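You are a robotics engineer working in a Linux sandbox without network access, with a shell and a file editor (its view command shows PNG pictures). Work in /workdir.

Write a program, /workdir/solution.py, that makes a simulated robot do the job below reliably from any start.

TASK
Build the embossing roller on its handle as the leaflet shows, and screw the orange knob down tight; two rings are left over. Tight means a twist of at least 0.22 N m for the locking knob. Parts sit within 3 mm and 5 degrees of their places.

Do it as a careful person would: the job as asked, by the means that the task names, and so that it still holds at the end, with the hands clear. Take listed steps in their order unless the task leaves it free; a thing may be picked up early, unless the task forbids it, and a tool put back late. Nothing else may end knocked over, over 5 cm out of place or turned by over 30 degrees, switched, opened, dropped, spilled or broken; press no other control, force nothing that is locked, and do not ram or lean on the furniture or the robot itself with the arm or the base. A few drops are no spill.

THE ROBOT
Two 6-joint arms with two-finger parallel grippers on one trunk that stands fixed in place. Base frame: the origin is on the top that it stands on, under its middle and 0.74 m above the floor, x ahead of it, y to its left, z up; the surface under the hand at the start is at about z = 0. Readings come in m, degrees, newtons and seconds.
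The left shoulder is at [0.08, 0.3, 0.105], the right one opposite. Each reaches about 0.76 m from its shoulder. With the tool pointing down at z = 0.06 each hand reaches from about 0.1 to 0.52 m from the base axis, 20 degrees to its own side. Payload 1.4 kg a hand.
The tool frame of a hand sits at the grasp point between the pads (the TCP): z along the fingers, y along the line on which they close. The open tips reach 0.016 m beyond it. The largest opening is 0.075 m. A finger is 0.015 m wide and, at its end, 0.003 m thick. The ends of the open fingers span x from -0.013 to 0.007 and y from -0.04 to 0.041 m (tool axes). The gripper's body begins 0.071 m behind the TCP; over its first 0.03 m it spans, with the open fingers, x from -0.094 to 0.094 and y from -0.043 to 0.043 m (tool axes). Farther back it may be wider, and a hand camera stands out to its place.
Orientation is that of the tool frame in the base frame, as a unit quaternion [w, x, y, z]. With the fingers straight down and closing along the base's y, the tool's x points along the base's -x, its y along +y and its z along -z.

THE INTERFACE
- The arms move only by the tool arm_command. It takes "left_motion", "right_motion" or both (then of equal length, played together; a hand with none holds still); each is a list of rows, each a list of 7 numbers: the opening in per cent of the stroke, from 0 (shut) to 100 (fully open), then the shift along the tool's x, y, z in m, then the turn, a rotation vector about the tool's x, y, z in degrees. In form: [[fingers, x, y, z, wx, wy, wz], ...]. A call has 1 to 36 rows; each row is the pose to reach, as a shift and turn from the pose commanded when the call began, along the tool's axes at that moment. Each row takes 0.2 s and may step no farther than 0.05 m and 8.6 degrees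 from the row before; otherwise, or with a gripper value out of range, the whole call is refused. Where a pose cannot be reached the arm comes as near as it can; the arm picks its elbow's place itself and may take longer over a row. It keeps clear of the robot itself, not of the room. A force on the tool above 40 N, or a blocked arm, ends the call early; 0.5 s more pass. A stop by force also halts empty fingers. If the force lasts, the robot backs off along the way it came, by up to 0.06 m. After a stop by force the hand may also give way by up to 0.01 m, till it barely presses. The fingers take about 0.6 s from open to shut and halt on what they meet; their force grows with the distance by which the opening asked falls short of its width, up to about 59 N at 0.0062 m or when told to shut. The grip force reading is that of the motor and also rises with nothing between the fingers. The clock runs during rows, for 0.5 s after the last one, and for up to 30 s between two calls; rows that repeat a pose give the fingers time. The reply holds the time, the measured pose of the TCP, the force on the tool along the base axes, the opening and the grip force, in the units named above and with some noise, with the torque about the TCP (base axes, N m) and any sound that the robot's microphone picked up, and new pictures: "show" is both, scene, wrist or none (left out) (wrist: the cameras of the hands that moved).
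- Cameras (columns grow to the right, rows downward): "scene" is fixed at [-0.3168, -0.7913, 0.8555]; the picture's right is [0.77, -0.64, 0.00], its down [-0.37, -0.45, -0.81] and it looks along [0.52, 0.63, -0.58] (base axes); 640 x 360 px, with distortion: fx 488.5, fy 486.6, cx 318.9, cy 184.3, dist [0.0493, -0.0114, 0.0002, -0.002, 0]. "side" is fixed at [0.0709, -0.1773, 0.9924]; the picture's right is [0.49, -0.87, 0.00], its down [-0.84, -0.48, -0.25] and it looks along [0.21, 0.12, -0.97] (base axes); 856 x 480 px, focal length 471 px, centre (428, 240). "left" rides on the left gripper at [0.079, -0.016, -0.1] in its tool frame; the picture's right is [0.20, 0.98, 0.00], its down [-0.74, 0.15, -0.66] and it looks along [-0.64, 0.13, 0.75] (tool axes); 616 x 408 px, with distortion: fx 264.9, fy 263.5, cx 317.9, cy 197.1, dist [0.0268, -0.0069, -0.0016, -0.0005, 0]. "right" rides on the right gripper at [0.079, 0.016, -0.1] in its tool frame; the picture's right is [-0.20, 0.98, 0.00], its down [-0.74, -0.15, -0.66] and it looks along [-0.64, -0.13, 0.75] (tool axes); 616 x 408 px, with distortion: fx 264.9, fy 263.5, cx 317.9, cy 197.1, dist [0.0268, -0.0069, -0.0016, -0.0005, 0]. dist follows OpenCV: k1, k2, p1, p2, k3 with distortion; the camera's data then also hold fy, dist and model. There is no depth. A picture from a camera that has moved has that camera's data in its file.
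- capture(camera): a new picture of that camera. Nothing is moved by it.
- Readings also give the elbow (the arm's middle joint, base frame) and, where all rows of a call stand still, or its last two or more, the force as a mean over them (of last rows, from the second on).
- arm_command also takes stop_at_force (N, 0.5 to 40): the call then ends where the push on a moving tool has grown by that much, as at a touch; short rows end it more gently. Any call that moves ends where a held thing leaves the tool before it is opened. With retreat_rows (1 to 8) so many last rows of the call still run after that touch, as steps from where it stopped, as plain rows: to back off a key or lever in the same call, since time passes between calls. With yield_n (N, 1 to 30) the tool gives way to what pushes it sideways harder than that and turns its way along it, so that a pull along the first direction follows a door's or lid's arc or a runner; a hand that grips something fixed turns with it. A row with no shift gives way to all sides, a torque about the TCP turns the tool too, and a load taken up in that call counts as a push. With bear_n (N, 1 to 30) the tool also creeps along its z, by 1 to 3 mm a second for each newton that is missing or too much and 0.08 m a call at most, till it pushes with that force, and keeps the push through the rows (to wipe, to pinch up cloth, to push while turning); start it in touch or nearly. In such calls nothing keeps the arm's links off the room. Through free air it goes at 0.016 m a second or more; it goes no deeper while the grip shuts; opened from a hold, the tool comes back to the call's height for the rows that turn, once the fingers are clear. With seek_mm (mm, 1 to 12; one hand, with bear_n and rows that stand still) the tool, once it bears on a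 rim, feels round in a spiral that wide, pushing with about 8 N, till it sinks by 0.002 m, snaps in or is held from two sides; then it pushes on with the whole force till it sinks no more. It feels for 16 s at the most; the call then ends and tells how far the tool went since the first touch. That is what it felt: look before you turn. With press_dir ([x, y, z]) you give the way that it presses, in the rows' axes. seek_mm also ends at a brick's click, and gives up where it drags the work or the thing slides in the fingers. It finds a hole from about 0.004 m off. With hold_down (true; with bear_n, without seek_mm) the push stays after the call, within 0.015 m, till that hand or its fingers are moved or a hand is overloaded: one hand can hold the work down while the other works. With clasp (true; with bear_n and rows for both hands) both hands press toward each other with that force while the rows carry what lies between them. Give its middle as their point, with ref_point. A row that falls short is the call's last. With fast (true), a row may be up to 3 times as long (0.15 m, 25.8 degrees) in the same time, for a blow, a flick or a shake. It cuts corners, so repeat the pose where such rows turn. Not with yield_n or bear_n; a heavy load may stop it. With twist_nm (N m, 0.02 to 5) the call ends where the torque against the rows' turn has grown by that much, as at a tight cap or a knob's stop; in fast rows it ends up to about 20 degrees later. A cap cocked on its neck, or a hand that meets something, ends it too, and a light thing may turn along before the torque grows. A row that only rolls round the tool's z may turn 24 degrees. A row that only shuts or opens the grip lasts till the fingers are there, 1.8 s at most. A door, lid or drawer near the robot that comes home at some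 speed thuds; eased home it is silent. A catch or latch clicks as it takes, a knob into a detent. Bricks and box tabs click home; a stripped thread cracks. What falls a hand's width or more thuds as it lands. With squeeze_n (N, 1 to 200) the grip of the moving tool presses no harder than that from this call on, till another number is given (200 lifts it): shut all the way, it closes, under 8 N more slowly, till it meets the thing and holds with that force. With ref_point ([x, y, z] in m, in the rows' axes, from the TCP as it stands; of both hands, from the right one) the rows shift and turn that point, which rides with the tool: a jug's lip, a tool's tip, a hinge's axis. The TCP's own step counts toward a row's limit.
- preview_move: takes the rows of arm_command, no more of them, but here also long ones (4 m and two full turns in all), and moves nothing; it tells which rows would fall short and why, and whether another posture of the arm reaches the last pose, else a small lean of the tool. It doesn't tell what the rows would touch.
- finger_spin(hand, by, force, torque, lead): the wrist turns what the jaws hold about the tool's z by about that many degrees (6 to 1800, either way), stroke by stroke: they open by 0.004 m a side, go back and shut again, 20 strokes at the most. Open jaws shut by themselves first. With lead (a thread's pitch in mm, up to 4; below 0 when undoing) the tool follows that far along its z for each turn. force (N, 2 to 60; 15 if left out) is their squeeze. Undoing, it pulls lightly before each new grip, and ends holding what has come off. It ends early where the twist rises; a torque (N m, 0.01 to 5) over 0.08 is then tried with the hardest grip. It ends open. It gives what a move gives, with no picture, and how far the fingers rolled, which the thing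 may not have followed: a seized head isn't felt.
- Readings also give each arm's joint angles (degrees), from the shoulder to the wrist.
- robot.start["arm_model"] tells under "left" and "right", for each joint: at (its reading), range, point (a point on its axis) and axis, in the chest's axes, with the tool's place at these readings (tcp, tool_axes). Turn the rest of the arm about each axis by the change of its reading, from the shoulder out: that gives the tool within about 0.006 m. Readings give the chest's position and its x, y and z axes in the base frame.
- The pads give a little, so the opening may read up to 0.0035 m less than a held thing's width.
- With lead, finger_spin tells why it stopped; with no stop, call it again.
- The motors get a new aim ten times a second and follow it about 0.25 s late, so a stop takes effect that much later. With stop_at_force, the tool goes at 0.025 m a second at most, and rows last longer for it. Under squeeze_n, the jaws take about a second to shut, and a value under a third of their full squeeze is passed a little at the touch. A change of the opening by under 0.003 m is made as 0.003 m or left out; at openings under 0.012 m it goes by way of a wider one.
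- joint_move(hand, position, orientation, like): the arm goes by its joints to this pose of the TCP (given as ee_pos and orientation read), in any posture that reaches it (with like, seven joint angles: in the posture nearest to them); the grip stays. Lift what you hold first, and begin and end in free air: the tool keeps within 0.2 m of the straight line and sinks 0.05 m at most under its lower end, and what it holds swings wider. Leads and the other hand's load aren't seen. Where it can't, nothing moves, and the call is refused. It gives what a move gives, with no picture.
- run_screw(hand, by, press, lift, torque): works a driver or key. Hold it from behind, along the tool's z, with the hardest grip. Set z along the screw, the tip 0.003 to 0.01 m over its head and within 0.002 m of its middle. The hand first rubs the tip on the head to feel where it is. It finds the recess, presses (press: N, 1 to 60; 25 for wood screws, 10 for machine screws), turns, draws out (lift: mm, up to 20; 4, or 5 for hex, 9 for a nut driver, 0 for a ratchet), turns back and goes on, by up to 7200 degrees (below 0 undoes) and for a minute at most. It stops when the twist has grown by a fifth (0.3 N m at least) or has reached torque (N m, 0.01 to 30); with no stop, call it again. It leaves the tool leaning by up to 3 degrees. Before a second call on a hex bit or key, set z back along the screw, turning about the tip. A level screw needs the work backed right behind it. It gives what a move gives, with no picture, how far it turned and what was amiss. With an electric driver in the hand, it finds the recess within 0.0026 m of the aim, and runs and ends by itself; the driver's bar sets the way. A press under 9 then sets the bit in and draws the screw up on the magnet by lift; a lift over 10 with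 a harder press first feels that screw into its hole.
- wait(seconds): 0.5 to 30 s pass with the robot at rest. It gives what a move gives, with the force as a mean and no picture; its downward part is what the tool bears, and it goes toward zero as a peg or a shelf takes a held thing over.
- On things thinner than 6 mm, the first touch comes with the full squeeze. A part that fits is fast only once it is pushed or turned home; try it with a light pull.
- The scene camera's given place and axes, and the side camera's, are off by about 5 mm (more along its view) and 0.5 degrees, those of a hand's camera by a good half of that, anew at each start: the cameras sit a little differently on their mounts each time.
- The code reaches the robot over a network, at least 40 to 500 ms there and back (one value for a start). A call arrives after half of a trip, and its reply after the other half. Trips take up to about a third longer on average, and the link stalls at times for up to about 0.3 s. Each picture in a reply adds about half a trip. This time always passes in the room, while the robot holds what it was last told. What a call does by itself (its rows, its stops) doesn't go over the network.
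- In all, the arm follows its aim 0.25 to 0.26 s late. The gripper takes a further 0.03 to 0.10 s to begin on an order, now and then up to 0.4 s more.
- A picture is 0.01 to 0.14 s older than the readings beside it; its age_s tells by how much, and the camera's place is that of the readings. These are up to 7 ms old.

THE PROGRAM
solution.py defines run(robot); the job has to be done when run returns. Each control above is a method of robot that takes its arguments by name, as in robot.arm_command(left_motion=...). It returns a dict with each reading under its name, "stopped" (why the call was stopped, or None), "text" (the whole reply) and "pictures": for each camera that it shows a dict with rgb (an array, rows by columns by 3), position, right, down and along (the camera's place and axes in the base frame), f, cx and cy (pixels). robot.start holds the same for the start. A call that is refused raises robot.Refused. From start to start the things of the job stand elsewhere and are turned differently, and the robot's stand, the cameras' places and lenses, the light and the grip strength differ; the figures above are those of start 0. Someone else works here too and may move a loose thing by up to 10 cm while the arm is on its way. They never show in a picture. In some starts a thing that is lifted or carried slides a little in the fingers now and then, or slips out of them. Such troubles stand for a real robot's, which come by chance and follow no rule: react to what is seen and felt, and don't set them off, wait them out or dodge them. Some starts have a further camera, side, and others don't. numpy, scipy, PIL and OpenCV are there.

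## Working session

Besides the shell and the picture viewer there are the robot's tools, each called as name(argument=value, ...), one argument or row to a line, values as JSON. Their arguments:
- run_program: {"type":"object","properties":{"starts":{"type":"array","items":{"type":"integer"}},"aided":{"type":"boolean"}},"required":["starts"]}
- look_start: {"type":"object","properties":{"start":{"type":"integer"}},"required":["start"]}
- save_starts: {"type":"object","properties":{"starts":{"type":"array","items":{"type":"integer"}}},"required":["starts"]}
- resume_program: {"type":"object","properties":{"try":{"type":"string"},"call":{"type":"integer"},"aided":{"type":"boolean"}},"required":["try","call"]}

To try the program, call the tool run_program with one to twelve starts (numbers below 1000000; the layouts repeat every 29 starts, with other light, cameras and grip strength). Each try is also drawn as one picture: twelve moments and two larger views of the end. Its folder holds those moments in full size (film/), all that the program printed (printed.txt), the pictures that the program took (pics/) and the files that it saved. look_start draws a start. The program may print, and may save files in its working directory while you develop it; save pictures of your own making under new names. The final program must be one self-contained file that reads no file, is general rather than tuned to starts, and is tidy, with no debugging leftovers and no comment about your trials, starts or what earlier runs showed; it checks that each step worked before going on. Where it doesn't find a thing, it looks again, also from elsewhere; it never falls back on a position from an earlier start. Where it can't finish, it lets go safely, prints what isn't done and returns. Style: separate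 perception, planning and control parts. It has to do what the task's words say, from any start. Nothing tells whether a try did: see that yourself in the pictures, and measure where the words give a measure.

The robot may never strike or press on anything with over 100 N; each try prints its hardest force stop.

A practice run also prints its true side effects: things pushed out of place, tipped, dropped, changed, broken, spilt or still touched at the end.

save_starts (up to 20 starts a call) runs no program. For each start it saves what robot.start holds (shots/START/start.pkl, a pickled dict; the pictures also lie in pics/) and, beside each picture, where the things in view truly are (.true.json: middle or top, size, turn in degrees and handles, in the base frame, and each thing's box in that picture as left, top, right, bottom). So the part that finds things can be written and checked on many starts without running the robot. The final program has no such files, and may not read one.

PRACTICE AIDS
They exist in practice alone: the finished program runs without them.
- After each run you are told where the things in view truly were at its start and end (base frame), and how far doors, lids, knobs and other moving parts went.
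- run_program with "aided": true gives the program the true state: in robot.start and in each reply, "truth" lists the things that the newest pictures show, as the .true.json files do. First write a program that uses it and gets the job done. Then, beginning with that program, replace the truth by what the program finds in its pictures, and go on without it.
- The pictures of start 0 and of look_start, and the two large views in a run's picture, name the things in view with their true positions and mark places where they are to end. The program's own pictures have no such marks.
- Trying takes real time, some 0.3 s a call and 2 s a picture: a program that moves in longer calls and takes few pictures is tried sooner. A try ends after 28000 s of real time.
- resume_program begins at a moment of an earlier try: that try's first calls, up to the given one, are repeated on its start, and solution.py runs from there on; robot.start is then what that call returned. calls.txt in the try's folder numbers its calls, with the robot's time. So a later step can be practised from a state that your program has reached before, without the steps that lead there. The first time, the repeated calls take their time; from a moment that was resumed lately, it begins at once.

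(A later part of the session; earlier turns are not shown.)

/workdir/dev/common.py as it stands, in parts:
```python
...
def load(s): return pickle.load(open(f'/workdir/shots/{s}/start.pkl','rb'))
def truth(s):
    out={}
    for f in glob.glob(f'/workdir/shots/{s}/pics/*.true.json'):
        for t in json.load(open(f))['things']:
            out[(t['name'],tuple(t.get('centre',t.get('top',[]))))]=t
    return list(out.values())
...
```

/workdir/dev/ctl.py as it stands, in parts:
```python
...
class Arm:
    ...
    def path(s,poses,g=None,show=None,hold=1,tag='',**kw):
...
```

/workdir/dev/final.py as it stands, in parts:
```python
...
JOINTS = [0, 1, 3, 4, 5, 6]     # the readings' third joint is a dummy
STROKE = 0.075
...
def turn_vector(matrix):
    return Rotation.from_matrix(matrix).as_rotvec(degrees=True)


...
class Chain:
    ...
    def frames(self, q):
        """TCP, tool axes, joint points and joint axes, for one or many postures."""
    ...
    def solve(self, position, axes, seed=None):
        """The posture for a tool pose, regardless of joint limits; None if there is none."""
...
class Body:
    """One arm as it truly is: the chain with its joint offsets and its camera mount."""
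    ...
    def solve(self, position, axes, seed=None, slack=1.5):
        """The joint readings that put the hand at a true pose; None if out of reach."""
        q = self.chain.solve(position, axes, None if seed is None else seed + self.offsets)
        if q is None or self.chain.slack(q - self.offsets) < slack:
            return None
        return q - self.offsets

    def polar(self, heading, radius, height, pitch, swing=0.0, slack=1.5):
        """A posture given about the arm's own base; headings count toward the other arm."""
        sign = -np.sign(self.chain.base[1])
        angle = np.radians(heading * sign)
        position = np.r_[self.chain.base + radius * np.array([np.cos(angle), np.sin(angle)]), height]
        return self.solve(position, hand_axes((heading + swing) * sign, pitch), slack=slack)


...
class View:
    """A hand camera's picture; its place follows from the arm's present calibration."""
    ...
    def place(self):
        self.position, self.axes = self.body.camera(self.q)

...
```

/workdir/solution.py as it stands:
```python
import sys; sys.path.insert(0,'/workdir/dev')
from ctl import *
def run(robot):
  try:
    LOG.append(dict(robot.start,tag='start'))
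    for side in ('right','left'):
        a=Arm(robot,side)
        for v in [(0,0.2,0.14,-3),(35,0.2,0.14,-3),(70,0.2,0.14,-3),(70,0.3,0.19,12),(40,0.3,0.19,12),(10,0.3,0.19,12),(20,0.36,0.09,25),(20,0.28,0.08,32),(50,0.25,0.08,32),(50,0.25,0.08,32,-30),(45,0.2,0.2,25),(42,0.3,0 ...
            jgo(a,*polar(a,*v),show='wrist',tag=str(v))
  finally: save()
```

```bash
cd /workdir && cat src/20_perception.py && cat dev/build.py dev/ctl.py dev/t5.py dev/common.py
```

```text
# ===================================================================== perception


class View:
    """A hand camera's picture; its place follows from the arm's present calibration."""

    def __init__(self, picture, body, q):
        self.image = np.asarray(picture["rgb"], np.float32)
        self.matrix = np.array([[picture["f"], 0, picture["cx"]],
                                [0, picture.get("fy", picture["f"]), picture["cy"]], [0, 0, 1.0]])
        self.distortion = np.array(picture.get("dist", np.zeros(5)), float)
        self.body, self.q = body, q
        self.place()

    def place(self):
        self.position, self.axes = self.body.camera(self.q)

    def pixels(self, local):
        """Pixels of points given in the camera's frame."""
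        depth = np.maximum(local[..., 2], 1e-4)
        x, y = local[..., 0] / depth, local[..., 1] / depth
        k1, k2, p1, p2, k3 = self.distortion
        r2 = np.minimum(x * x + y * y, 3.0)
        gain = 1 + r2 * (k1 + r2 * (k2 + r2 * k3))
        u = x * gain + 2 * p1 * x * y + p2 * (r2 + 2 * x * x)
        v = y * gain + 2 * p2 * x * y + p1 * (r2 + 2 * y * y)
        return np.stack([u, v], -1) * self.matrix.diagonal()[:2] + self.matrix[:2, 2]

    def project(self, points):
        return self.pixels((points - self.position) @ self.axes)

    def rays(self, pixels):
        pixels = np.asarray(pixels, float)
        flat = cv2.undistortPoints(pixels.reshape(-1, 1, 2), self.matrix, self.distortion)[:, 0]
        return (unit(np.c_[flat, np.ones(len(flat))]) @ self.axes.T).reshape(pixels.shape[:-1] + (3,))

    def at_height(self, pixels, height):
        rays = self.rays(pixels)
        return self.position + rays * ((height - self.position[2]) / rays[..., 2])[..., None]

    def sample(self, pixels, image=None):
        image = self.image if image is None else image
        grid = np.asarray(pixels, np.float32).reshape(-1, pixels.shape[-2], 2)
        values = cv2.remap(image, grid, None, cv2.INTER_LINEAR, borderMode=cv2.BORDER_REPLICATE)
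        return values.reshape(pixels.shape[:-1] + image.shape[2:])

    def shows(self, pixels, margin=0):
        size = np.array(self.image.shape[1::-1]) - 1
        return ((pixels >= margin) & (pixels <= size - margin)).all(-1)


@dataclass
class Sighting:
    kind: str
    view: View
    pixel: np.ndarray   # the middle of the part's top

    @property
    def point(self):
        return self.view.at_height(self.pixel, KINDS[self.kind].height)

    @property
    def steepness(self):
        return -self.view.rays(self.pixel)[2]


CELL = 0.0015
TABLE_GRID = np.stack(np.meshgrid(np.arange(-0.03, 0.58, CELL), np.arange(-0.55, 0.5, CELL),
                                  [0.01], indexing="ij"), -1)[:, :, 0]


def band_kernel(inner, outer):
    n = int(outer / CELL) + 1
    radius = np.hypot(*np.mgrid[-n:n + 1, -n:n + 1]) * CELL
    kernel = ((radius >= inner) & (radius <= outer)).astype(np.float32)
    return kernel / kernel.sum()


def peaks(score, threshold):
    return zip(*np.nonzero((score > threshold) & (score == cv2.dilate(score, np.ones((21, 21))))))


def kind_of(colour):
    hue, saturation, _ = colorsys.rgb_to_hsv(*np.maximum(colour, 1.0))
    if saturation < 0.2:
        return "zigzag"
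    gaps = {name: abs((kind.hue - 360 * hue + 180) % 360 - 180)
            for name, kind in KINDS.items() if kind.hue is not None and name != "knob"}
    return min(gaps, key=gaps.get)


def bore_middle(view, point):
    """The pixel in the middle of the dark bore that lies near a point."""
    y, x = np.mgrid[-20:21, -20:21] * 0.0005
    radius = np.hypot(x, y)
    for _ in range(2):
        grid = point + np.stack([x, y, 0 * x], -1)
        patch = view.sample(view.project(grid))
        face = np.median(patch[(radius > 0.0085) & (radius < 0.01)], 0)
        darkness = face.max() - patch[..., face.argmax()]
        darkness /= max(np.percentile(darkness[radius < 0.005], 40), 1.0)
        weight = np.clip((darkness - 0.3) / 0.4, 0, 1) * (radius < 0.0085) + 1e-9
        point = np.average(grid.reshape(-1, 3), 0, weight.ravel())
    return view.project(point)


def orangeness(image):
    hue, saturation, value = cv2.split(cv2.cvtColor(image, cv2.COLOR_RGB2HSV))
    return ((hue > 8) & (hue < 36) & (saturation > 0.5) & (value > 60)).astype(np.float32)


def find_parts(view):
    """Rings (a dark bore in an even face) and the knob (an orange disc) on the table."""
    pixels = view.project(TABLE_GRID)
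    rays = TABLE_GRID - view.position
    usable = view.shows(pixels) & (rays[..., 2] < -0.3 * np.linalg.norm(rays, axis=-1))
    top = view.sample(pixels)
    level = np.log(top + 12)
    face_band = band_kernel(0.008, 0.0125)
    usable = cv2.filter2D(usable.astype(np.float32), -1, face_band) > 0.999
    face = cv2.filter2D(level, -1, face_band)
    spread = np.sqrt(np.maximum((cv2.filter2D(level * level, -1, face_band) - face * face).mean(-1), 0))
    depth = (face - cv2.filter2D(level, -1, band_kernel(0, 0.003))).max(-1)
    score = depth / (spread + 0.04) * (usable & (face.max(-1) > np.log(80)))
    found = [Sighting(kind_of(np.exp(face[cell]) - 12), view, bore_middle(view, TABLE_GRID[cell]))
             for cell in peaks(score, 8.0)]

    orange = orangeness(top)
    score = cv2.filter2D(orange, -1, band_kernel(0, 0.019)) - cv2.filter2D(orange, -1, band_kernel(0.032, 0.04))
    for cell in peaks(score * usable, 0.7):
        near = orange * (np.linalg.norm(TABLE_GRID - TABLE_GRID[cell], axis=-1) < 0.05)
        middle = np.average(TABLE_GRID.reshape(-1, 3), 0, near.ravel())
        middle = view.at_height(view.project(middle), KINDS["knob"].height / 2)
        found.append(Sighting("knob", view, view.project(np.r_[middle[:2], KINDS["knob"].height])))
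    return found


def find_fingertips(views):
    """Pixels of the open fingers' tips: the dark shape that stays put in all pictures."""
    view = views[0]
    value = np.percentile([v.image.max(-1) for v in views], 70, axis=0).astype(np.float32)
    origin, axes = view.body.given_mount
    tips = []
    for sign in (-1, 1):
        u, v = view.pixels((FINGERTIP + [0, sign * 0.039, 0] - origin) @ axes).astype(int)
        window = cv2.resize(value[v - 32:v + 48, u - 32:u + 32], None, fx=4, fy=4, interpolation=cv2.INTER_CUBIC)
        dark = window < (np.percentile(window, 5) + np.median(window[:60])) / 2
        labels = cv2.connectedComponents(dark.astype(np.uint8))[1]
        rows, columns = np.nonzero(labels == np.bincount(labels[-1][dark[-1]]).argmax())
        tip = np.array([columns[rows < rows.min() + 8].mean(), rows.min()])
        tips.append((tip + 0.5) / 4 - 0.5 + [u - 32, v - 32])
    return np.array(tips)


def gather(sightings, reach):
    """Group the sightings that show the same part, the steepest views first."""
    groups = []
    for sighting in sorted(sightings, key=lambda s: -s.steepness):
        point = sighting.point
        near = [(np.linalg.norm(point - middle), i) for i, (middle, group) in enumerate(groups)
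                if group[0].kind == sighting.kind and all(s.view is not sighting.view for s in group)]
        if near and min(near)[0] < reach / sighting.steepness:
            groups[min(near)[1]][1].append(sighting)
        else:
            groups.append((point, [sighting]))
    return [group for _, group in groups]


def calibrate(bodies, views, tips):
    """Fit both arms' joint offsets and camera mounts so that all views agree on the rings."""
    spreads = np.array([1.0, 1.5, 1.5, 2.5, 2.5, 3.5] + [0.003] * 3 + [0.3] * 3)
    tip_points = FINGERTIP + [[0, -0.039, 0], [0, 0.039, 0]]
    sightings = [s for view in views for s in find_parts(view) if s.kind != "knob"]
    values = np.zeros((2, 12))

    def apply(flat):
        for body, row in zip(bodies, flat[:24].reshape(2, 12)):
            body.correct(row * spreads)

    for reach, scale in ((0.045, 8.0), (0.015, 3.0), (0.008, 1.5)):
        groups = [group for group in gather(sightings, reach) if len(group) > 1]
        if len(groups) < 4:
            raise Unfinished("too few rings in sight to take the arms' measure")
        heights = [KINDS[group[0].kind].height for group in groups]
        seen = [[(i, s) for i, group in enumerate(groups) for s in group if s.view.body is body] for body in bodies]
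        data = [(np.array([i for i, _ in pairs], int), np.array([s.view.q for _, s in pairs]).reshape(-1, 6),
                 np.array([s.pixel for _, s in pairs]).reshape(-1, 2)) for pairs in seen]
        lenses = [next(view for view in views if view.body is body) for body in bodies]

        def misfit(flat):
            apply(flat)
            marks = np.c_[flat[24:].reshape(-1, 2) / 1000, heights]
            terms = [flat[:24]]
            for body, lens, (index, postures, pixels) in zip(bodies, lenses, data):
                position, axes = body.camera(postures)
                error = lens.pixels(np.einsum("ni,nij->nj", marks[index] - position, axes)) - pixels
                terms.append((error / (1 + (error ** 2).sum(1, keepdims=True) / scale ** 2) ** 0.25).ravel() / 1.5)
                terms.append((lens.pixels((tip_points - body.mount[0]) @ body.mount[1]) - tips[body.side]).ravel() / 0.2)
            return np.concatenate(terms)

        guess = np.r_[values.ravel(), 1000 * np.concatenate([group[0].point[:2] for group in groups])]
        fit = least_squares(misfit, guess, max_nfev=25)
        values = fit.x[:24].reshape(2, 12)
        apply(fit.x)
        for view in views:
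            view.place()
        note("calibrate", len(groups), "groups", sum(map(len, groups)), "of", len(sightings), "rms", np.sqrt(np.mean(fit.fun ** 2)))  #dev


def rod_evidence(view, feet):
    """How much the picture looks like a grey upright rod standing at each foot (x, y)."""
    across = unit(np.cross(UP, np.c_[feet - view.position[:2], np.zeros(len(feet))]))
    offsets = np.array([-0.008, -0.003, 0.003, 0.008])
    total = np.zeros(len(feet))
    for height in np.linspace(COLLAR_TOP + 0.015, ROD_TOP - 0.008, 10):
        pixels = view.project(np.c_[feet, np.full(len(feet), height)][:, None] + across[:, None] * offsets[:, None])
        colour = view.sample(pixels)
        value = np.log(colour.max(-1) + 5)
        contrast = np.minimum(value[:, 0] - value[:, 1], value[:, 3] - value[:, 2])
        inner = colour[:, 1:3].mean(1)
        grey = (np.ptp(inner, axis=1) < 0.3 * inner.max(1)) & (inner.max(1) > 70)
        total += np.clip(contrast / 0.15, 0, 1) * (grey & view.shows(pixels).all(1))
    return total / 10


def find_rod(views):
    """The rod's foot (x, y), where the most views agree on it."""
    middle, reach, step = np.array([0.35, 0.0]), np.array([0.18, 0.28]), 0.004
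    for _ in range(2):
        axes = [np.arange(m - r, m + r, step) for m, r in zip(middle, reach)]
        feet = np.stack(np.meshgrid(*axes), -1).reshape(-1, 2)
        votes = sum(rod_evidence(view, feet) ** 2 for view in views)
        weight = np.maximum(votes - 0.85 * votes.max(), 0) + 1e-12
        middle = feet[votes.argmax()] if step > 0.001 else np.average(feet, 0, weight)
        reach, step = np.array([0.01, 0.01]), 0.0005
    note("rod", middle, votes.max())  #dev
    return middle if votes.max() > 1.2 else None


import sys,glob,re
src=''.join(open(f).read() for f in sorted(glob.glob('/workdir/src/*.py')))
final=''.join(l for l in src.splitlines(True) if not l.rstrip().endswith('#dev')).rstrip()+'\n'
hook='''
def note(*a): pass
'''
open('/workdir/dev/sol.py','w').write(src+hook)
open('/workdir/dev/final.py','w').write(final)
if len(sys.argv)>1:
    if sys.argv[1]=='final': open('/workdir/solution.py','w').write(final)
    else: open('/workdir/solution.py','w').write(src+hook+open('/workdir/dev/harness.py').read()+open(sys.argv[1]).read())
import numpy as np, pickle
from scipy.spatial.transform import Rotation as Rot
from kin import *
def quat_R(q): return Rot.from_quat([q[1],q[2],q[3],q[0]]).as_matrix()
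def R_quat(R):
    q=Rot.from_matrix(R).as_quat(); return [float(q[3]),float(q[0]),float(q[1]),float(q[2])]
def rv(R): return Rot.from_matrix(R).as_rotvec(degrees=True)
def vr(w): return Rot.from_rotvec(w,degrees=True).as_matrix()
LOG=[]
class Arm:
    def __init__(s,robot,side):
        s.r=robot;s.side=side;s.last=robot.start
        s.k=Kin(pickle.load(open('/workdir/shots/0/start.pkl','rb')),side)
        s.base=s.k.pt[0][:2]
        s.sync(robot.start);s.g=100*robot.start[side+'_gripper_width']/0.075
        s.g=min(s.g,100)
    def meas(s,r=None):
        r=r or s.last
        return np.array(r[s.side+'_ee_pos']),quat_R(r[s.side+'_orientation'])
    def sync(s,r): s.p,s.R=s.meas(r)
    def az(s,p): return np.degrees(np.arctan2(p[1]-s.base[1],p[0]-s.base[0]))
    def rad(s,p,pitch,dyaw=0): return pose(s.az(p)+dyaw,pitch)
    def path(s,poses,g=None,show=None,hold=1,tag='',**kw):
        if g is not None: s.g=g
        rows=[];q=np.radians(np.array(s.last[s.side+'_joint angles'])[IDX])
        for p,R in poses:
            q,ok=s.k.ik(p,R,q)
            if not ok or s.k.margin(q)<0.3: raise RuntimeError(f'unreachable {p} {np.degrees(q)}')
            rows.append([float(s.g),*map(float,s.R.T@(p-s.p)),*map(float,rv(s.R.T@R))])
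        rows+=[rows[-1]]*hold
        if show: kw['show']=show
        r=s.r.arm_command(**{s.side+'_motion':rows},**kw)
        s.p,s.R=poses[-1];s.last=r;LOG.append(dict(r,tag=tag,side=s.side,cmd=(s.p,s.R)))
        m,Rm=s.meas()
        print(tag,s.side[0],'t',r['time'],'cmd',np.round(s.p,4),'err',np.round((m-s.p)*1e3,1),'rot',np.round(rv(Rm@s.R.T),2),'F',r[s.side+'_ft_force'],'w',r[s.side+'_gripper_width'],r[s.side+'_grasp_force'],r['stopped'] or '')
        extra=[l for l in r['text'].split('\n') if not l.startswith(('time','left_','right_','chest')) and 'joints allow' not in l]
        if extra: print('   ',extra)
        if r['stopped'] or 'out of reach' in r['text']: s.sync(r)
        return r
    def go(s,p,R=None,step=0.03,n=1,**kw):
        p=np.array(p,float); R=s.R if R is None else R
        w=rv(s.R.T@R)
        n=int(max(n,np.ceil(np.linalg.norm(p-s.p)/step),np.ceil(np.linalg.norm(w)/7)))
        return s.path([(s.p+(p-s.p)*k/n,s.R@vr(w*k/n)) for k in range(1,n+1)],**kw)
def save(): pickle.dump(LOG,open('log.pkl','wb'))
def jgo(a,p,R,**kw):
    q0,_=a.k.ik(a.p,a.R,np.radians(np.array(a.last[a.side+'_joint angles'])[IDX]));q1,ok=a.k.ik(p,R,q0)
    assert ok and a.k.margin(q1)>0.5,(p,np.degrees(q1))
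    n=1
    while True:
        P=[a.k.fk(q0+(q1-q0)*k/n)[:2] for k in range(n+1)]
        if all(np.linalg.norm(x[0]-y[0])<0.045 and np.linalg.norm(rv(x[1].T@y[1]))<7.5 for x,y in zip(P,P[1:])): break
        n+=1
    return a.path(P[1:],**kw)
def polar(a,az,r,z,pitch,dyaw=0):
    s=1 if a.side=='right' else -1
    t=np.radians(az*s); return np.r_[a.base+r*np.array([np.cos(t),np.sin(t)]),z],pose((az+dyaw)*s,pitch)
import sys,time,pickle; sys.path.insert(0,'/workdir/dev')
import sol; from sol import *
np.set_printoptions(linewidth=220,suppress=True,precision=4)
sol.note=print
for s in [0,1,3,8]:
    L=pickle.load(open(f'runs/007_start{s}/log.pkl','rb'))
    T=list({(t['name'],tuple(t['centre'])):t for r in L for t in r['truth']}.values())
    B={sd:Body(L[0],sd) for sd in SIDES}
    V=[View(r['pictures'][r['side']],B[r['side']],np.array(r[r['side']+'_joint angles'])[JOINTS]) for i,r in enumerate(L[1:]) if i%15 in (0,1,2,3,4,5,10,11)]
    t0=time.time()
    tips={sd:find_fingertips([v for v in V if v.body.side==sd]) for sd in SIDES}
    calibrate(list(B.values()),V,tips); t1=time.time()
    for b in B.values(): print(b.offsets.round(2),((b.mount[0]-b.given_mount[0])*1e3).round(1),tips[b.side].ravel())
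    find_rod(V); t2=time.time()
    G=gather([x for v in V for x in find_parts(v)],0.012); out=[]
    for g in G:
        p=g[0].point; t=min((t for t in T if g[0].kind in t['name']),key=lambda t:np.linalg.norm(t['centre']-p))
        out.append(f"{g[0].kind[:3]}{len(g)} {((p-t['centre'])[:2]*1e3).round(0)}")
    print(*out,t1-t0,t2-t1)
import pickle,json,glob,os,cv2,numpy as np
def load(s): return pickle.load(open(f'/workdir/shots/{s}/start.pkl','rb'))
def truth(s):
    out={}
    for f in glob.glob(f'/workdir/shots/{s}/pics/*.true.json'):
        for t in json.load(open(f))['things']:
            out[(t['name'],tuple(t.get('centre',t.get('top',[]))))]=t
    return list(out.values())
def project(p,P):
    P=np.asarray(P,float)-np.asarray(p['position'])
    x=P@np.asarray(p['right']);y=P@np.asarray(p['down']);z=P@np.asarray(p['along'])
    x=x/z;y=y/z
    if 'dist' in p:
        k1,k2,p1,p2,k3=p['dist'];r2=x*x+y*y
        s=1+k1*r2+k2*r2*r2+k3*r2**3
        x,y=x*s+2*p1*x*y+p2*(r2+2*x*x),y*s+p1*(r2+2*y*y)+2*p2*x*y
    return np.stack([p['cx']+p['f']*x,p['cy']+p.get('fy',p['f'])*y],-1)
```

```bash
cd /workdir && rm -f dev/calib_obs.pkl && ls start0/pics runs/005_start0 runs/005_start0/pics | head -80; cat dev/kin.py; cat solution.py; python3 -c "
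import pickle
s=pickle.load(open('shots/0/start.pkl','rb'))
print(s['arm_model']); print(s['text'][:3000])"; df -h /workdir | tail -1
```

```text
runs/005_start0:
calls.txt
film
film.png
log.pkl
pics
printed.txt
solution.py

runs/005_start0/pics:
000_left.json
000_left.png
000_right.json
000_right.png
000_scene.json
000_scene.png
000_side.json
000_side.png
001_right.json
001_right.png
002_right.json
002_right.png
003_right.json
003_right.png
005_right.json
005_right.png
006_right.json
006_right.png
007_right.json
007_right.png
008_right.json
008_right.png
010_right.json
010_right.png
011_right.json
011_right.png
012_right.json
012_right.png
013_right.json
013_right.png
015_left.json
015_left.png
016_left.json
016_left.png
017_left.json
017_left.png
019_left.json
019_left.png
020_left.json
020_left.png
021_left.json
021_left.png
023_left.json
023_left.png
024_left.json
024_left.png
025_left.json
025_left.png
026_left.json
026_left.png
028_left.json
028_left.png

start0/pics:
000_left.json
000_left.png
000_right.json
000_right.png
000_scene.json
000_scene.png
000_side.json
000_side.png
import numpy as np
from scipy.spatial.transform import Rotation as Rot
IDX=[0,1,3,4,5,6]
def rodr(a,t):
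    K=np.array([[0,-a[2],a[1]],[a[2],0,-a[0]],[-a[1],a[0],0]])
    return np.eye(3)+np.sin(t)*K+(1-np.cos(t))*K@K
DOWN=np.diag([-1.,1,-1])
def Rz(d): return rodr([0,0,1],np.radians(d))
def Ry(d): return rodr([0,1,0],np.radians(d))
def pose(yaw,pitch=0,roll=0): return Rz(yaw)@Ry(-pitch)@DOWN@Rz(roll)
class Kin:
    def __init__(s,start,side):
        m=start['arm_model'][side]; c=np.array(start['chest position'])
        s.at=np.radians(np.array(m['at'])[IDX]); s.rng=np.radians(np.array(m['range'])[IDX])
        s.pt=np.array(m['point'])[IDX]+c; s.ax=np.array(m['axis'])[IDX]; s.ax/=np.linalg.norm(s.ax,axis=1)[:,None]
        s.tcp=np.array(m['tcp'])+c; s.R0=Rot.from_matrix(np.array(m['tool_axes']).T).as_matrix()
    def fk(s,q):
        R=np.eye(3);t=np.zeros(3);P=[];A=[]
        for i in range(6):
            P.append(R@s.pt[i]+t);A.append(R@s.ax[i])
            Ri=rodr(s.ax[i],q[i]-s.at[i]); t=t+R@(s.pt[i]-Ri@s.pt[i]); R=R@Ri
        return R@s.tcp+t,R@s.R0,np.array(P),np.array(A)
    def ik(s,p,R,q=None):
        if q is None:
            q=s.at.copy(); q[0]+=np.arctan2(p[1]-s.pt[0][1],p[0]-s.pt[0][0])*s.ax[0][2]
        for _ in range(60):
            pp,RR,P,A=s.fk(q)
            e=np.r_[p-pp,0.2*Rot.from_matrix(R@RR.T).as_rotvec()]
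            if np.linalg.norm(e)<1e-5: return q,True
            J=np.vstack([np.cross(A,pp-P).T,0.2*A.T])
            dq=np.linalg.solve(J.T@J+1e-5*np.eye(6),J.T@e); q=q+dq*min(1,0.4/np.abs(dq).max())
        return q,False
    def margin(s,q): return np.degrees(np.minimum(q-s.rng[:,0],s.rng[:,1]-q).min())
import sys; sys.path.insert(0,'/workdir/dev')
from ctl import *
def run(robot):
  try:
    LOG.append(dict(robot.start,tag='start'))
    for side in ('right','left'):
        a=Arm(robot,side)
        for v in [(0,0.2,0.14,-3),(35,0.2,0.14,-3),(70,0.2,0.14,-3),(70,0.3,0.19,12),(40,0.3,0.19,12),(10,0.3,0.19,12),(20,0.36,0.09,25),(20,0.28,0.08,32),(50,0.25,0.08,32),(50,0.25,0.08,32,-30),(45,0.2,0.2,25),(42,0.3,0.24,30),(42,0.38,0.25,35),(42,0.3,0.22,25),(0,0.25,0.2,20)]:
            jgo(a,*polar(a,*v),show='wrist',tag=str(v))
  finally: save()
{'left': {'at': [0.61, 24.81, 0.0, 76.09, 79.42, 89.25, 0.8], 'range': [[-148.0, 173.0], [-88.0, 118.0], [0.0, 0.0], [2.0, 175.0], [-88.0, 88.0], [2.0, 178.0], [-118.0, 118.0]], 'point': [[0.06, 0.3, -0.0409], [0.08, 0.2998, 0.0], [0.08, 0.2998, 0.0], [0.1908, 0.2986, 0.2397], [0.4427, 0.2959, 0.2523], [0.4818, 0.2955, 0.178], [0.4421, 0.2955, 0.143]], 'axis': [[0.0, 0.0, -1.0], [0.0106, 0.9999, 0.0], [0.0, 0.0, 0.0], [0.0106, 0.9999, 0.0], [0.0106, 0.9999, 0.0], [0.9999, -0.0106, -0.0056], [0.0057, 0.013, 0.9999]], 'slides': [False, False, False, False, False, False, False], 'tcp': [0.3973, 0.2937, 0.0122], 'tool_axes': [[-1.0, -0.0035, 0.0057], [-0.0035, 0.9999, -0.0129], [-0.0057, -0.013, -0.9999]]}, 'right': {'at': [0.5, 25.3, 0.0, 73.64, 81.57, 89.25, 0.78], 'range': [[-148.0, 173.0], [-88.0, 118.0], [0.0, 0.0], [2.0, 175.0], [-88.0, 88.0], [2.0, 178.0], [-118.0, 118.0]], 'point': [[0.06, -0.3, -0.0409], [0.08, -0.2998, 0.0],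 [0.08, -0.2998, 0.0], [0.1928, -0.2988, 0.2387], [0.4442, -0.2966, 0.2599], [0.483, -0.2963, 0.1855], [0.4432, -0.2962, 0.1506]], 'axis': [[0.0, 0.0, 1.0], [-0.0088, 1.0, 0.0], [0.0, 0.0, 0.0], [-0.0088, 1.0, 0.0], [-0.0088, 1.0, 0.0], [-0.9999, -0.0088, 0.0091], [-0.0092, 0.013, -0.9999]], 'slides': [False, False, False, False, False, False, False], 'tcp': [0.398, -0.2943, 0.02], 'tool_axes': [[-0.9999, 0.0048, 0.0093], [0.0049, 0.9999, 0.0129], [-0.0092, 0.013, -0.9999]]}}
time: 0.0
left_ee_pos: [0.3972, 0.2938, 0.1171]
left_orientation: [-0.003, -0.002, 1.0, -0.006]
left_ft_force: [-0.2, 1.1, 0.0]
left_moment: [0.03, 0.01, 0.0]
left_gripper_width: 0.0751
left_grasp_force: 0.0
left_joint angles: [0.6, 24.8, 0.0, 76.1, 79.4, 89.3, 0.8]
left_elbow: [0.1909, 0.2989, 0.345]
right_ee_pos: [0.3979, -0.2942, 0.125]
right_orientation: [-0.004, 0.003, 1.0, 0.006]
right_ft_force: [0.2, -0.1, 0.3]
right_moment: [-0.01, -0.03, 0.0]
right_gripper_width: 0.0751
right_grasp_force: 0.0
right_joint angles: [0.5, 25.3, 0.0, 73.6, 81.6, 89.3, 0.8]
right_elbow: [0.1931, -0.2988, 0.3442]
chest position: [-0.0001, 0.0, 0.105]
chest axes: [[1.0, 0.0, 0.0], [0.0, 1.0, 0.0], [0.0, 0.0, 1.0]]
/dev/vda        252G  1.8G   80G   3% /
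```

View /workdir/start0/pics/000_scene.png

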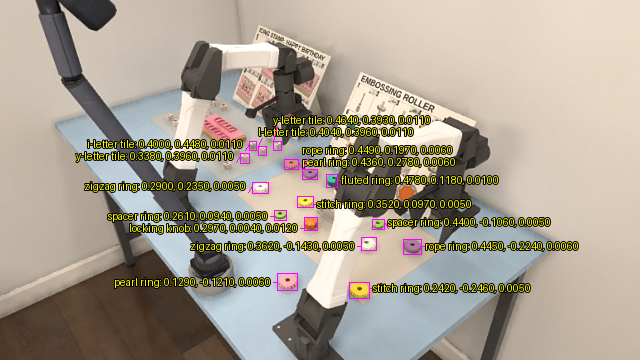

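View /workdir/start0/pics/000_side.png

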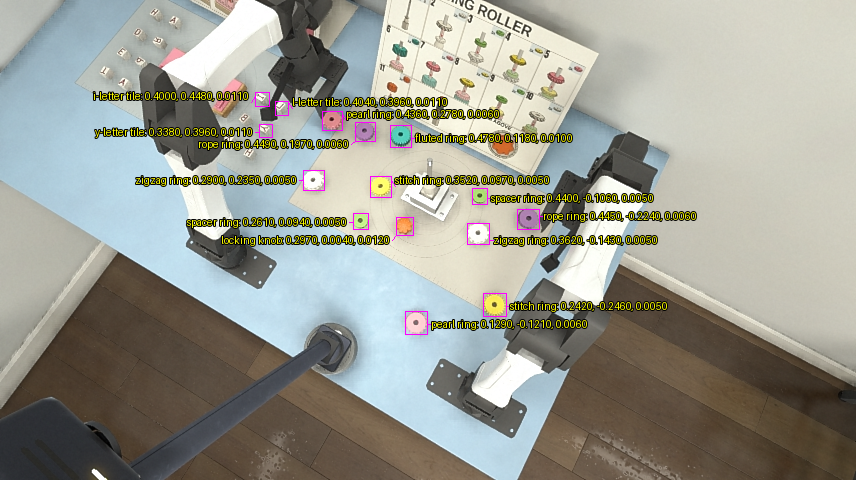

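```bash
cd /workdir && cat > src/40_control.py <<'EOF'
# ======================================================================== control


class Arm:
    """Drives one arm through postures and keeps track of the pose that it has commanded."""

    def __init__(self, robot, body):
        self.robot, self.body, self.side = robot, body, body.side
        self.reading = robot.start
        self.aim = self.q
        self.opening = STROKE

    def read(self, name):
        return np.array(self.reading[f"{self.side}_{name}"], float)

    @property
    def q(self):
        """The joint readings, refined by the finer reading of the tool's place."""
        q = self.read("joint angles")[JOINTS]
        at, _, points, directions = self.body.chain.frames(q)
        return q + np.degrees(np.linalg.pinv(np.cross(directions, at - points).T) @ (self.read("ee_pos") - at))

    @property
    def pose(self):
        return self.body.pose(self.q)

    def view(self):
        return View(self.reading["pictures"][self.side], self.body, self.q)

    def rows(self, aims):
        position, axes = self.body.chain.pose(self.aim)
        places, turns = self.body.chain.pose(np.array(aims))
        opening = np.full(len(aims), np.clip(100 * self.opening / STROKE, 0, 100))
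        return np.c_[opening, (places - position) @ axes, turn_vector(axes.T @ turns)].tolist()

    def send(self, aims, **options):
        """One call through these commanded postures; returns why it stopped, if it did."""
        self.reading = self.robot.arm_command(**{f"{self.side}_motion": self.rows(aims)}, **options)
        self.aim = self.q if self.reading["stopped"] else aims[-1]
        return self.reading["stopped"]

    def steps(self, start, end, length=0.04, angle=7.5):
        """Postures evenly spaced from one to another, near enough for a row each."""
        places, axes = self.body.chain.pose(np.linspace(start, end, 21))
        longest = np.linalg.norm(np.diff(places, axis=0), axis=1).max() / length
        widest = np.linalg.norm(turn_vector(axes[1:] @ axes[:-1].transpose(0, 2, 1)), axis=1).max() / angle
        return list(np.linspace(start, end, int(20 * max(longest, widest)) + 2)[1:])


EOF
cat > dev/harness.py <<'EOF'
import sys, os, pickle, time, traceback, numpy as np
sys.path.insert(0,'/workdir/dev')
import sol
np.set_printoptions(linewidth=200,suppress=True,precision=4)
class Spy:
    def __init__(s,robot,n=0):
        s._r=robot; s.n=n; s.start=robot.start; s.Refused=robot.Refused; s.truth={}; s.t=0; s.f=open('dev.txt','w'); s.last=robot.start
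        sol.note=s.note; sol.keep=s.keep; sol.spy=s
    def note(s,*a):
        print(f'[{s.n} t{s.t:.0f}]',*[f'{x:.4g}' if isinstance(x,float) else x for x in a],file=s.f,flush=True)
    def keep(s,tag,obj):
        os.makedirs('keep',exist_ok=True)
        pickle.dump((obj,s.last.get('truth')),open(f'keep/{s.n:04d}_{tag}.pkl','wb'))
    def __reduce__(s): return (int,(s.n,))
    def __getattr__(s,name):
        f=getattr(s._r,name)
        def call(**k):
            r=f(**k); s.n+=1; s.t=r.get('time',s.t); s.last=r
            extra=[l for l in r['text'].split('\n') if l and not l.startswith(('time','left_','right_','chest')) and 'joints allow' not in l]
            if extra or r.get('stopped'): s.note('   reply:',name,r.get('stopped'),extra)
            return r
        return call
EOF
cat > dev/build.py <<'EOF'
import sys,glob,re
src=''.join(open(f).read() for f in sorted(glob.glob('/workdir/src/*.py')))
final=''.join(l for l in src.splitlines(True) if not l.rstrip().endswith('#dev')).rstrip()+'\n'
hook='''
def note(*a): pass
def keep(*a): pass
'''
open('/workdir/dev/sol.py','w').write(src+hook)
open('/workdir/dev/final.py','w').write(final)
if len(sys.argv)>1:
    if sys.argv[1]=='final': open('/workdir/solution.py','w').write(final)
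    else: open('/workdir/solution.py','w').write("import sys; sys.path.insert(0,'/workdir/dev')\nfrom harness import *\nfrom sol import *\n"+open(sys.argv[1]).read())
EOF
cat > dev/e1.py <<'EOF'
def run(robot):
    robot=Spy(robot); note=robot.note
    b=Body(robot.start,'right'); a=Arm(robot,b)
    rng=np.random.default_rng(0)
    def go(q,**k):
        a.send(a.steps(a.aim,q,**k)+[q])
    go(b.polar(0,0.3,0.2,20)); 
    q0=b.polar(10,0.42,0.222,32); up=b.polar(10,0.42,0.25,32)-q0
    note('q0',q0,'up',up)
    at,_,P,A=b.chain.frames(q0); note('J mm/deg',np.cross(A,at-P).T*17.45)
    go(q0)
    D=np.array([2,np.sign(up[1])*3,np.sign(up[2])*4,np.sign(up[3])*3.5,2.5,2.5])
    for n in (1,3,8):
        E=[]
        for k in range(7):
            q=q0+rng.uniform(-.4,.4,6)
            a.send(a.steps(a.aim,q+D)+[q+D]+list(np.linspace(q+D,q,n+1)[1:])+[q])
            E.append(np.r_[a.q-q,(b.pose(a.q)[0]-b.pose(q)[0])*1e3])
        note('n',n,'mean',np.mean(E,0).round(2),'sd',np.std(E,0).round(2))
        q1=a.q
        for w in (1,3):
            a.reading=robot.wait(seconds=w); note(' wait',w,(a.q-q1).round(2))
    p0=a.pose[0]; p,R=b.pose(a.aim)
    for k in range(1,13):
        q=b.solve(p-[0,0,0.001*k],R,a.aim); a.send([q,q]); note('down',k,((a.pose[0]-p0)*1e3).round(1),(a.q-q).round(2))
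    for k in range(1,7):
        q=b.solve(p-[0,0,0.012+0.004*k],R,a.aim); a.send([q,q]); note('down',12+4*k,((a.pose[0]-p0)*1e3).round(1),(a.q-q).round(2))
    # joint_move as an absolute command
    for k in range(3):
        go(q0+D)
        p,R=b.chain.pose(q0); x,y,z,w=Rotation.from_matrix(R).as_quat()
        a.reading=robot.joint_move(hand='right',position=p.tolist(),orientation=[w,x,y,z]); a.aim=q0
        note('joint_move',(a.q-q0).round(2))
        a.send([q0,q0]); note(' hold',(a.q-q0).round(2))
    # decaying dither
    for amp in (1.5,2.0):
      E=[]
      for k in range(5):
        q=q0+rng.uniform(-.4,.4,6); F=np.array([.4,1,1.1,1.1,.75,.55])
        seq=[q+F*(-1)**i*m for i,m in enumerate(np.linspace(amp,0.8,12)) for _ in range(2)]
        a.send(a.steps(a.aim,seq[0])+seq+[q,q]); E.append(np.r_[a.q-q,(b.pose(a.q)[0]-b.pose(q)[0])*1e3])
      note('dither',amp,'mean',np.mean(E,0).round(2),'sd',np.std(E,0).round(2))
EOF
python3 dev/build.py dev/e1.py
```

```text
(no output)
```

run_program(
  starts=[0],
)

```text
start 0: the program crashed; ended at 95 s after 57 calls; force stops 0; side effects: none; picture: runs/008_start0/film.png
truly, at the start (base frame, m): zigzag ring middle [0.362, -0.143, 0.005], turned 32.0 degrees; spacer ring middle [0.261, 0.094, 0.005], turned 97.0 degrees; stitch ring middle [0.242, -0.246, 0.005], turned -2.0 degrees; pearl ring middle [0.436, 0.278, 0.006], turned -29.0 degrees; fluted ring middle [0.478, 0.118, 0.01], turned 127.0 degrees; pearl ring middle [0.129, -0.121, 0.006], turned 123.0 degrees; stitch ring middle [0.352, 0.097, 0.005], turned -166.0 degrees; spacer ring middle [0.44, -0.106, 0.005], turned 146.0 degrees; zigzag ring middle [0.29, 0.235, 0.005], turned -5.0 degrees; locking knob middle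 [0.297, 0.004, 0.012], turned -50.0 degrees; rope ring middle [0.445, -0.224, 0.006], turned 63.0 degrees; l-letter tile middle [0.404, 0.396, 0.011], turned -97.0 degrees; rope ring middle [0.449, 0.197, 0.006], turned 100.0 degrees; y-letter tile middle [0.338, 0.396, 0.011], turned 179.0 degrees; y-letter tile middle [0.464, 0.393, 0.011], turned 98.0 degrees; i-letter tile middle [0.4, 0.448, 0.011], turned 178.0 degrees
truly, at the end (base frame, m): zigzag ring middle [0.362, -0.143, 0.005], turned 32.0 degrees; spacer ring middle [0.261, 0.094, 0.005], turned 97.0 degrees; stitch ring middle [0.242, -0.246, 0.005], turned -2.0 degrees; pearl ring middle [0.436, 0.278, 0.006], turned -29.0 degrees; fluted ring middle [0.478, 0.118, 0.01], turned 127.0 degrees; pearl ring middle [0.129, -0.121, 0.006], turned 123.0 degrees; stitch ring middle [0.352, 0.097, 0.005], turned -166.0 degrees; spacer ring middle [0.44, -0.106, 0.005], turned 146.0 degrees; zigzag ring middle [0.29, 0.235, 0.005], turned -5.0 degrees; locking knob middle [0.297, 0.004, 0.012], turned -50.0 degrees; l-letter tile middle [0.404, 0.396, 0.011], turned -97.0 degrees; rope ring middle [0.449, 0.197, 0.006], turned 100.0 degrees; y-letter tile middle [0.338, 0.396, 0.011], turned 179.0 degrees; y-letter tile middle [0.464, 0.393, 0.011], turned 98.0 degrees; i-letter tile middle [0.4, 0.448, 0.011], turned 178.0 degrees; h-letter tile middle [0.272, 0.392, 0.011], turned -89.0 degrees
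Traceback (most recent call last):
  File "solution.py", line 44, in run
    a.send(a.steps(a.aim,seq[0])+seq+[q,q]); E.append(np.r_[a.q-q,(b.pose(a.q)[0]-b.pose(q)[0])*1e3])
    ~~~~~~^^^^^^^^^^^^^^^^^^^^^^^^^^^^^^^^^
  File "/workdir/dev/sol.py", line 450, in send
    self.reading = self.robot.arm_command(**{f"{self.side}_motion": self.rows(aims)}, **options)
                   ~~~~~~~~~~~~~~~~~~~~~~^^^^^^^^^^^^^^^^^^^^^^^^^^^^^^^^^^^^^^^^^^^^^^^^^^^^^^^
  File "/workdir/dev/harness.py", line 18, in call
    r=f(**k); s.n+=1; s.t=r.get('time',s.t); s.last=r
Refused: row 4 steps farther than a row can; nothing moved
```

```bash
cd /workdir && cat $(ls -d runs/* | tail -1)/dev.txt
```

```text
[1 t2] q0 [10.0025 16.4098 66.246  65.3318 90.0014  0.0069] up [ -0.       3.5808 -11.9176   8.3375  -0.      -0.    ]
[1 t2] J mm/deg [[-1.2726  2.0103 -2.3419 -3.9031  0.504  -0.1335]
 [ 7.2175  0.3547 -0.4132 -0.6887 -2.8576  0.756 ]
 [ 0.     -6.9798 -5.6787 -1.5714  0.0004 -0.0001]]
[9 t14] n 1 mean [ 0.21  1.03 -0.22  0.89  0.79  0.62 -0.9  -0.45 -7.28] sd [0.15 0.22 0.42 0.28 0.1  0.1  0.93 0.92 0.77]
[10 t16]  wait 1 [ 0.01 -0.25  0.05 -0.21 -0.1  -0.1 ]
[11 t19]  wait 3 [-0.   -0.27  0.12 -0.23 -0.1  -0.1 ]
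[18 t33] n 3 mean [ 0.25  1.11 -0.6   0.96  0.71  0.62 -0.21  0.18 -5.79] sd [0.05 0.28 0.4  0.23 0.05 0.12 0.64 0.55 1.25]
[19 t35]  wait 1 [-0.   -0.12  0.05 -0.03  0.   -0.3 ]
[20 t38]  wait 3 [-0.02 -0.19  0.14 -0.06 -0.03 -0.29]
[27 t59] n 8 mean [ 0.27  1.35 -1.02  1.16  0.61  0.47  0.38  0.64 -5.47] sd [0.07 0.14 0.38 0.25 0.11 0.1  0.31 0.34 1.32]
[28 t61]  wait 1 [-0.01 -0.02 -0.01  0.    0.   -0.  ]
[29 t65]  wait 3 [-0.03 -0.08  0.09 -0.06  0.01 -0.  ]
[30 t66] down 1 [0.8 0.2 0.2] [ 0.23  1.34 -1.14  1.03  0.69  0.4 ]
[31 t67] down 2 [ 0.7 -0.  -2.9] [ 0.2   1.37 -0.75  0.84  0.7   0.4 ]
[32 t68] down 3 [ 1.  0. -4.] [ 0.2   1.44 -0.81  0.83  0.7   0.4 ]
[33 t69] down 4 [ 1.  -0.1 -4. ] [ 0.19  1.53 -1.17  1.1   0.71  0.4 ]
[34 t70] down 5 [ 0.7 -0.1 -4.8] [ 0.19  1.39 -1.01  1.    0.7   0.4 ]
[35 t72] down 6 [ 0.9 -0.1 -6. ] [ 0.17  1.43 -1.02  0.98  0.67  0.41]
[36 t73] down 7 [ 1.3  0.  -5.9] [ 0.19  1.5  -1.33  1.11  0.7   0.4 ]
[37 t74] down 8 [ 0.6 -0.  -8.6] [ 0.21  1.48 -0.99  1.05  0.7   0.4 ]
[38 t75] down 9 [ 1.5  0.3 -9.5] [ 0.22  1.56 -1.06  0.9   0.69  0.4 ]
[39 t76] down 10 [  1.1   0.2 -10.7] [ 0.22  1.47 -0.9   0.85  0.69  0.4 ]
[40 t77] down 11 [  1.2  -0.1 -10.7] [ 0.17  1.53 -1.21  1.07  0.67  0.4 ]
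[41 t78] down 12 [  0.4  -0.4 -11.8] [ 0.13  1.41 -1.05  1.12  0.59  0.3 ]
[42 t79] down 16 [ -0.4  -0.7 -17.3] [ 0.11  1.22 -0.49  0.86  0.6   0.3 ]
[43 t81] down 20 [ -0.5  -0.6 -20.6] [ 0.12  1.25 -0.68  1.02  0.59  0.3 ]
[44 t82] down 24 [  0.3  -0.7 -24.5] [ 0.09  1.35 -0.81  0.94  0.6   0.3 ]
[45 t83] down 28 [ -0.3  -0.6 -28.6] [ 0.12  1.28 -0.71  0.98  0.59  0.3 ]
[46 t84] down 32 [  0.5  -0.4 -32. ] [ 0.12  1.41 -0.98  1.02  0.59  0.3 ]
[47 t85] down 36 [ -0.3  -0.4 -36.6] [ 0.14  1.29 -0.71  0.96  0.58  0.3 ]
[49 t87] joint_move [ 0.38  1.51 -0.69  1.51  1.    1.09]
[50 t88]  hold [ 0.28  1.1  -0.62  0.98  0.71  0.79]
[52 t90] joint_move [ 0.41  1.37 -0.76  1.27  1.09  0.99]
[53 t92]  hold [ 0.22  1.11 -0.46  0.75  0.69  0.8 ]
[55 t94] joint_move [ 0.37  1.59 -1.04  1.57  1.11  0.89]
[56 t95]  hold [ 0.24  1.07 -0.55  0.78  0.62  0.49]
```

```bash
cd /workdir && python3 - <<'EOF'
import sys; sys.path.insert(0,'dev')
from common import *
np.set_printoptions(suppress=True,precision=3,linewidth=200)
for s in range(29):
    T=truth(s)
    st=[t for t in T if 'handle' in t['name'] or 'stand' in t['name'] or 'leaflet' in t['name']]
    P=[t for t in T if 'ring' in t['name'] or 'knob' in t['name']]
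    O=[t for t in T if t not in P and t not in st]
    gap=min(((np.linalg.norm(np.array(a['centre'][:2])-b['centre'][:2]),b['name']) for a in P for b in O if 'centre' in b),default=None)
    g2=min(np.linalg.norm(np.array(a['centre'][:2])-b['centre'][:2]) for a in P for b in P if a is not b)
    print(s,len(P),'maxx',max(t['centre'][0] for t in P),'gap',gap and (round(gap[0],3),gap[1]),round(g2,3),[(t['name'][:14],t.get('centre')) for t in st])
EOF
```

```text
0 12 maxx 0.478 gap (np.float64(0.118), 'y-letter tile') 0.082 []
1 12 maxx 0.478 gap (np.float64(0.113), 'l-letter tile') 0.091 []
2 12 maxx 0.416 gap (np.float64(0.131), 'l-letter tile') 0.082 []
3 12 maxx 0.488 gap (np.float64(0.149), 'y-letter tile') 0.088 []
4 12 maxx 0.465 gap (np.float64(0.197), 'y-letter tile') 0.07 []
5 12 maxx 0.471 gap (np.float64(0.174), 'y-letter tile') 0.065 []
6 12 maxx 0.432 gap (np.float64(0.12), 'y-letter tile') 0.077 []
7 12 maxx 0.399 gap (np.float64(0.101), 'y-letter tile') 0.066 []
8 12 maxx 0.483 gap (np.float64(0.182), 'y-letter tile') 0.08 []
9 11 maxx 0.454 gap (np.float64(0.147), 'y-letter tile') 0.074 []
10 12 maxx 0.489 gap (np.float64(0.197), 'y-letter tile') 0.07 []
11 12 maxx 0.463 gap (np.float64(0.173), 'y-letter tile') 0.072 []
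12 11 maxx 0.483 gap (np.float64(0.068), 'y-letter tile') 0.069 []
13 12 maxx 0.463 gap (np.float64(0.169), 'y-letter tile') 0.073 []
14 12 maxx 0.46 gap (np.float64(0.197), 'y-letter tile') 0.075 []
15 12 maxx 0.475 gap (np.float64(0.085), 'l-letter tile') 0.069 []
16 12 maxx 0.479 gap (np.float64(0.122), 'l-letter tile') 0.075 []
17 12 maxx 0.418 gap (np.float64(0.126), 'l-letter tile') 0.078 []
18 12 maxx 0.477 gap (np.float64(0.171), 'y-letter tile') 0.074 []
19 11 maxx 0.445 gap (np.float64(0.173), 'y-letter tile') 0.067 []
20 12 maxx 0.458 gap (np.float64(0.105), 'l-letter tile') 0.074 []
21 12 maxx 0.48 gap (np.float64(0.197), 'y-letter tile') 0.074 []
22 12 maxx 0.468 gap (np.float64(0.15), 'l-letter tile') 0.063 []
23 12 maxx 0.437 gap (np.float64(0.187), 'y-letter tile') 0.072 []
24 12 maxx 0.468 gap (np.float64(0.197), 'y-letter tile') 0.086 []
25 12 maxx 0.501 gap (np.float64(0.182), 'y-letter tile') 0.081 []
26 12 maxx 0.47 gap (np.float64(0.119), 'y-letter tile') 0.085 []
27 12 maxx 0.399 gap (np.float64(0.13), 'y-letter tile') 0.079 []
28 11 maxx 0.445 gap (np.float64(0.099), 'l-letter tile') 0.078 []
```

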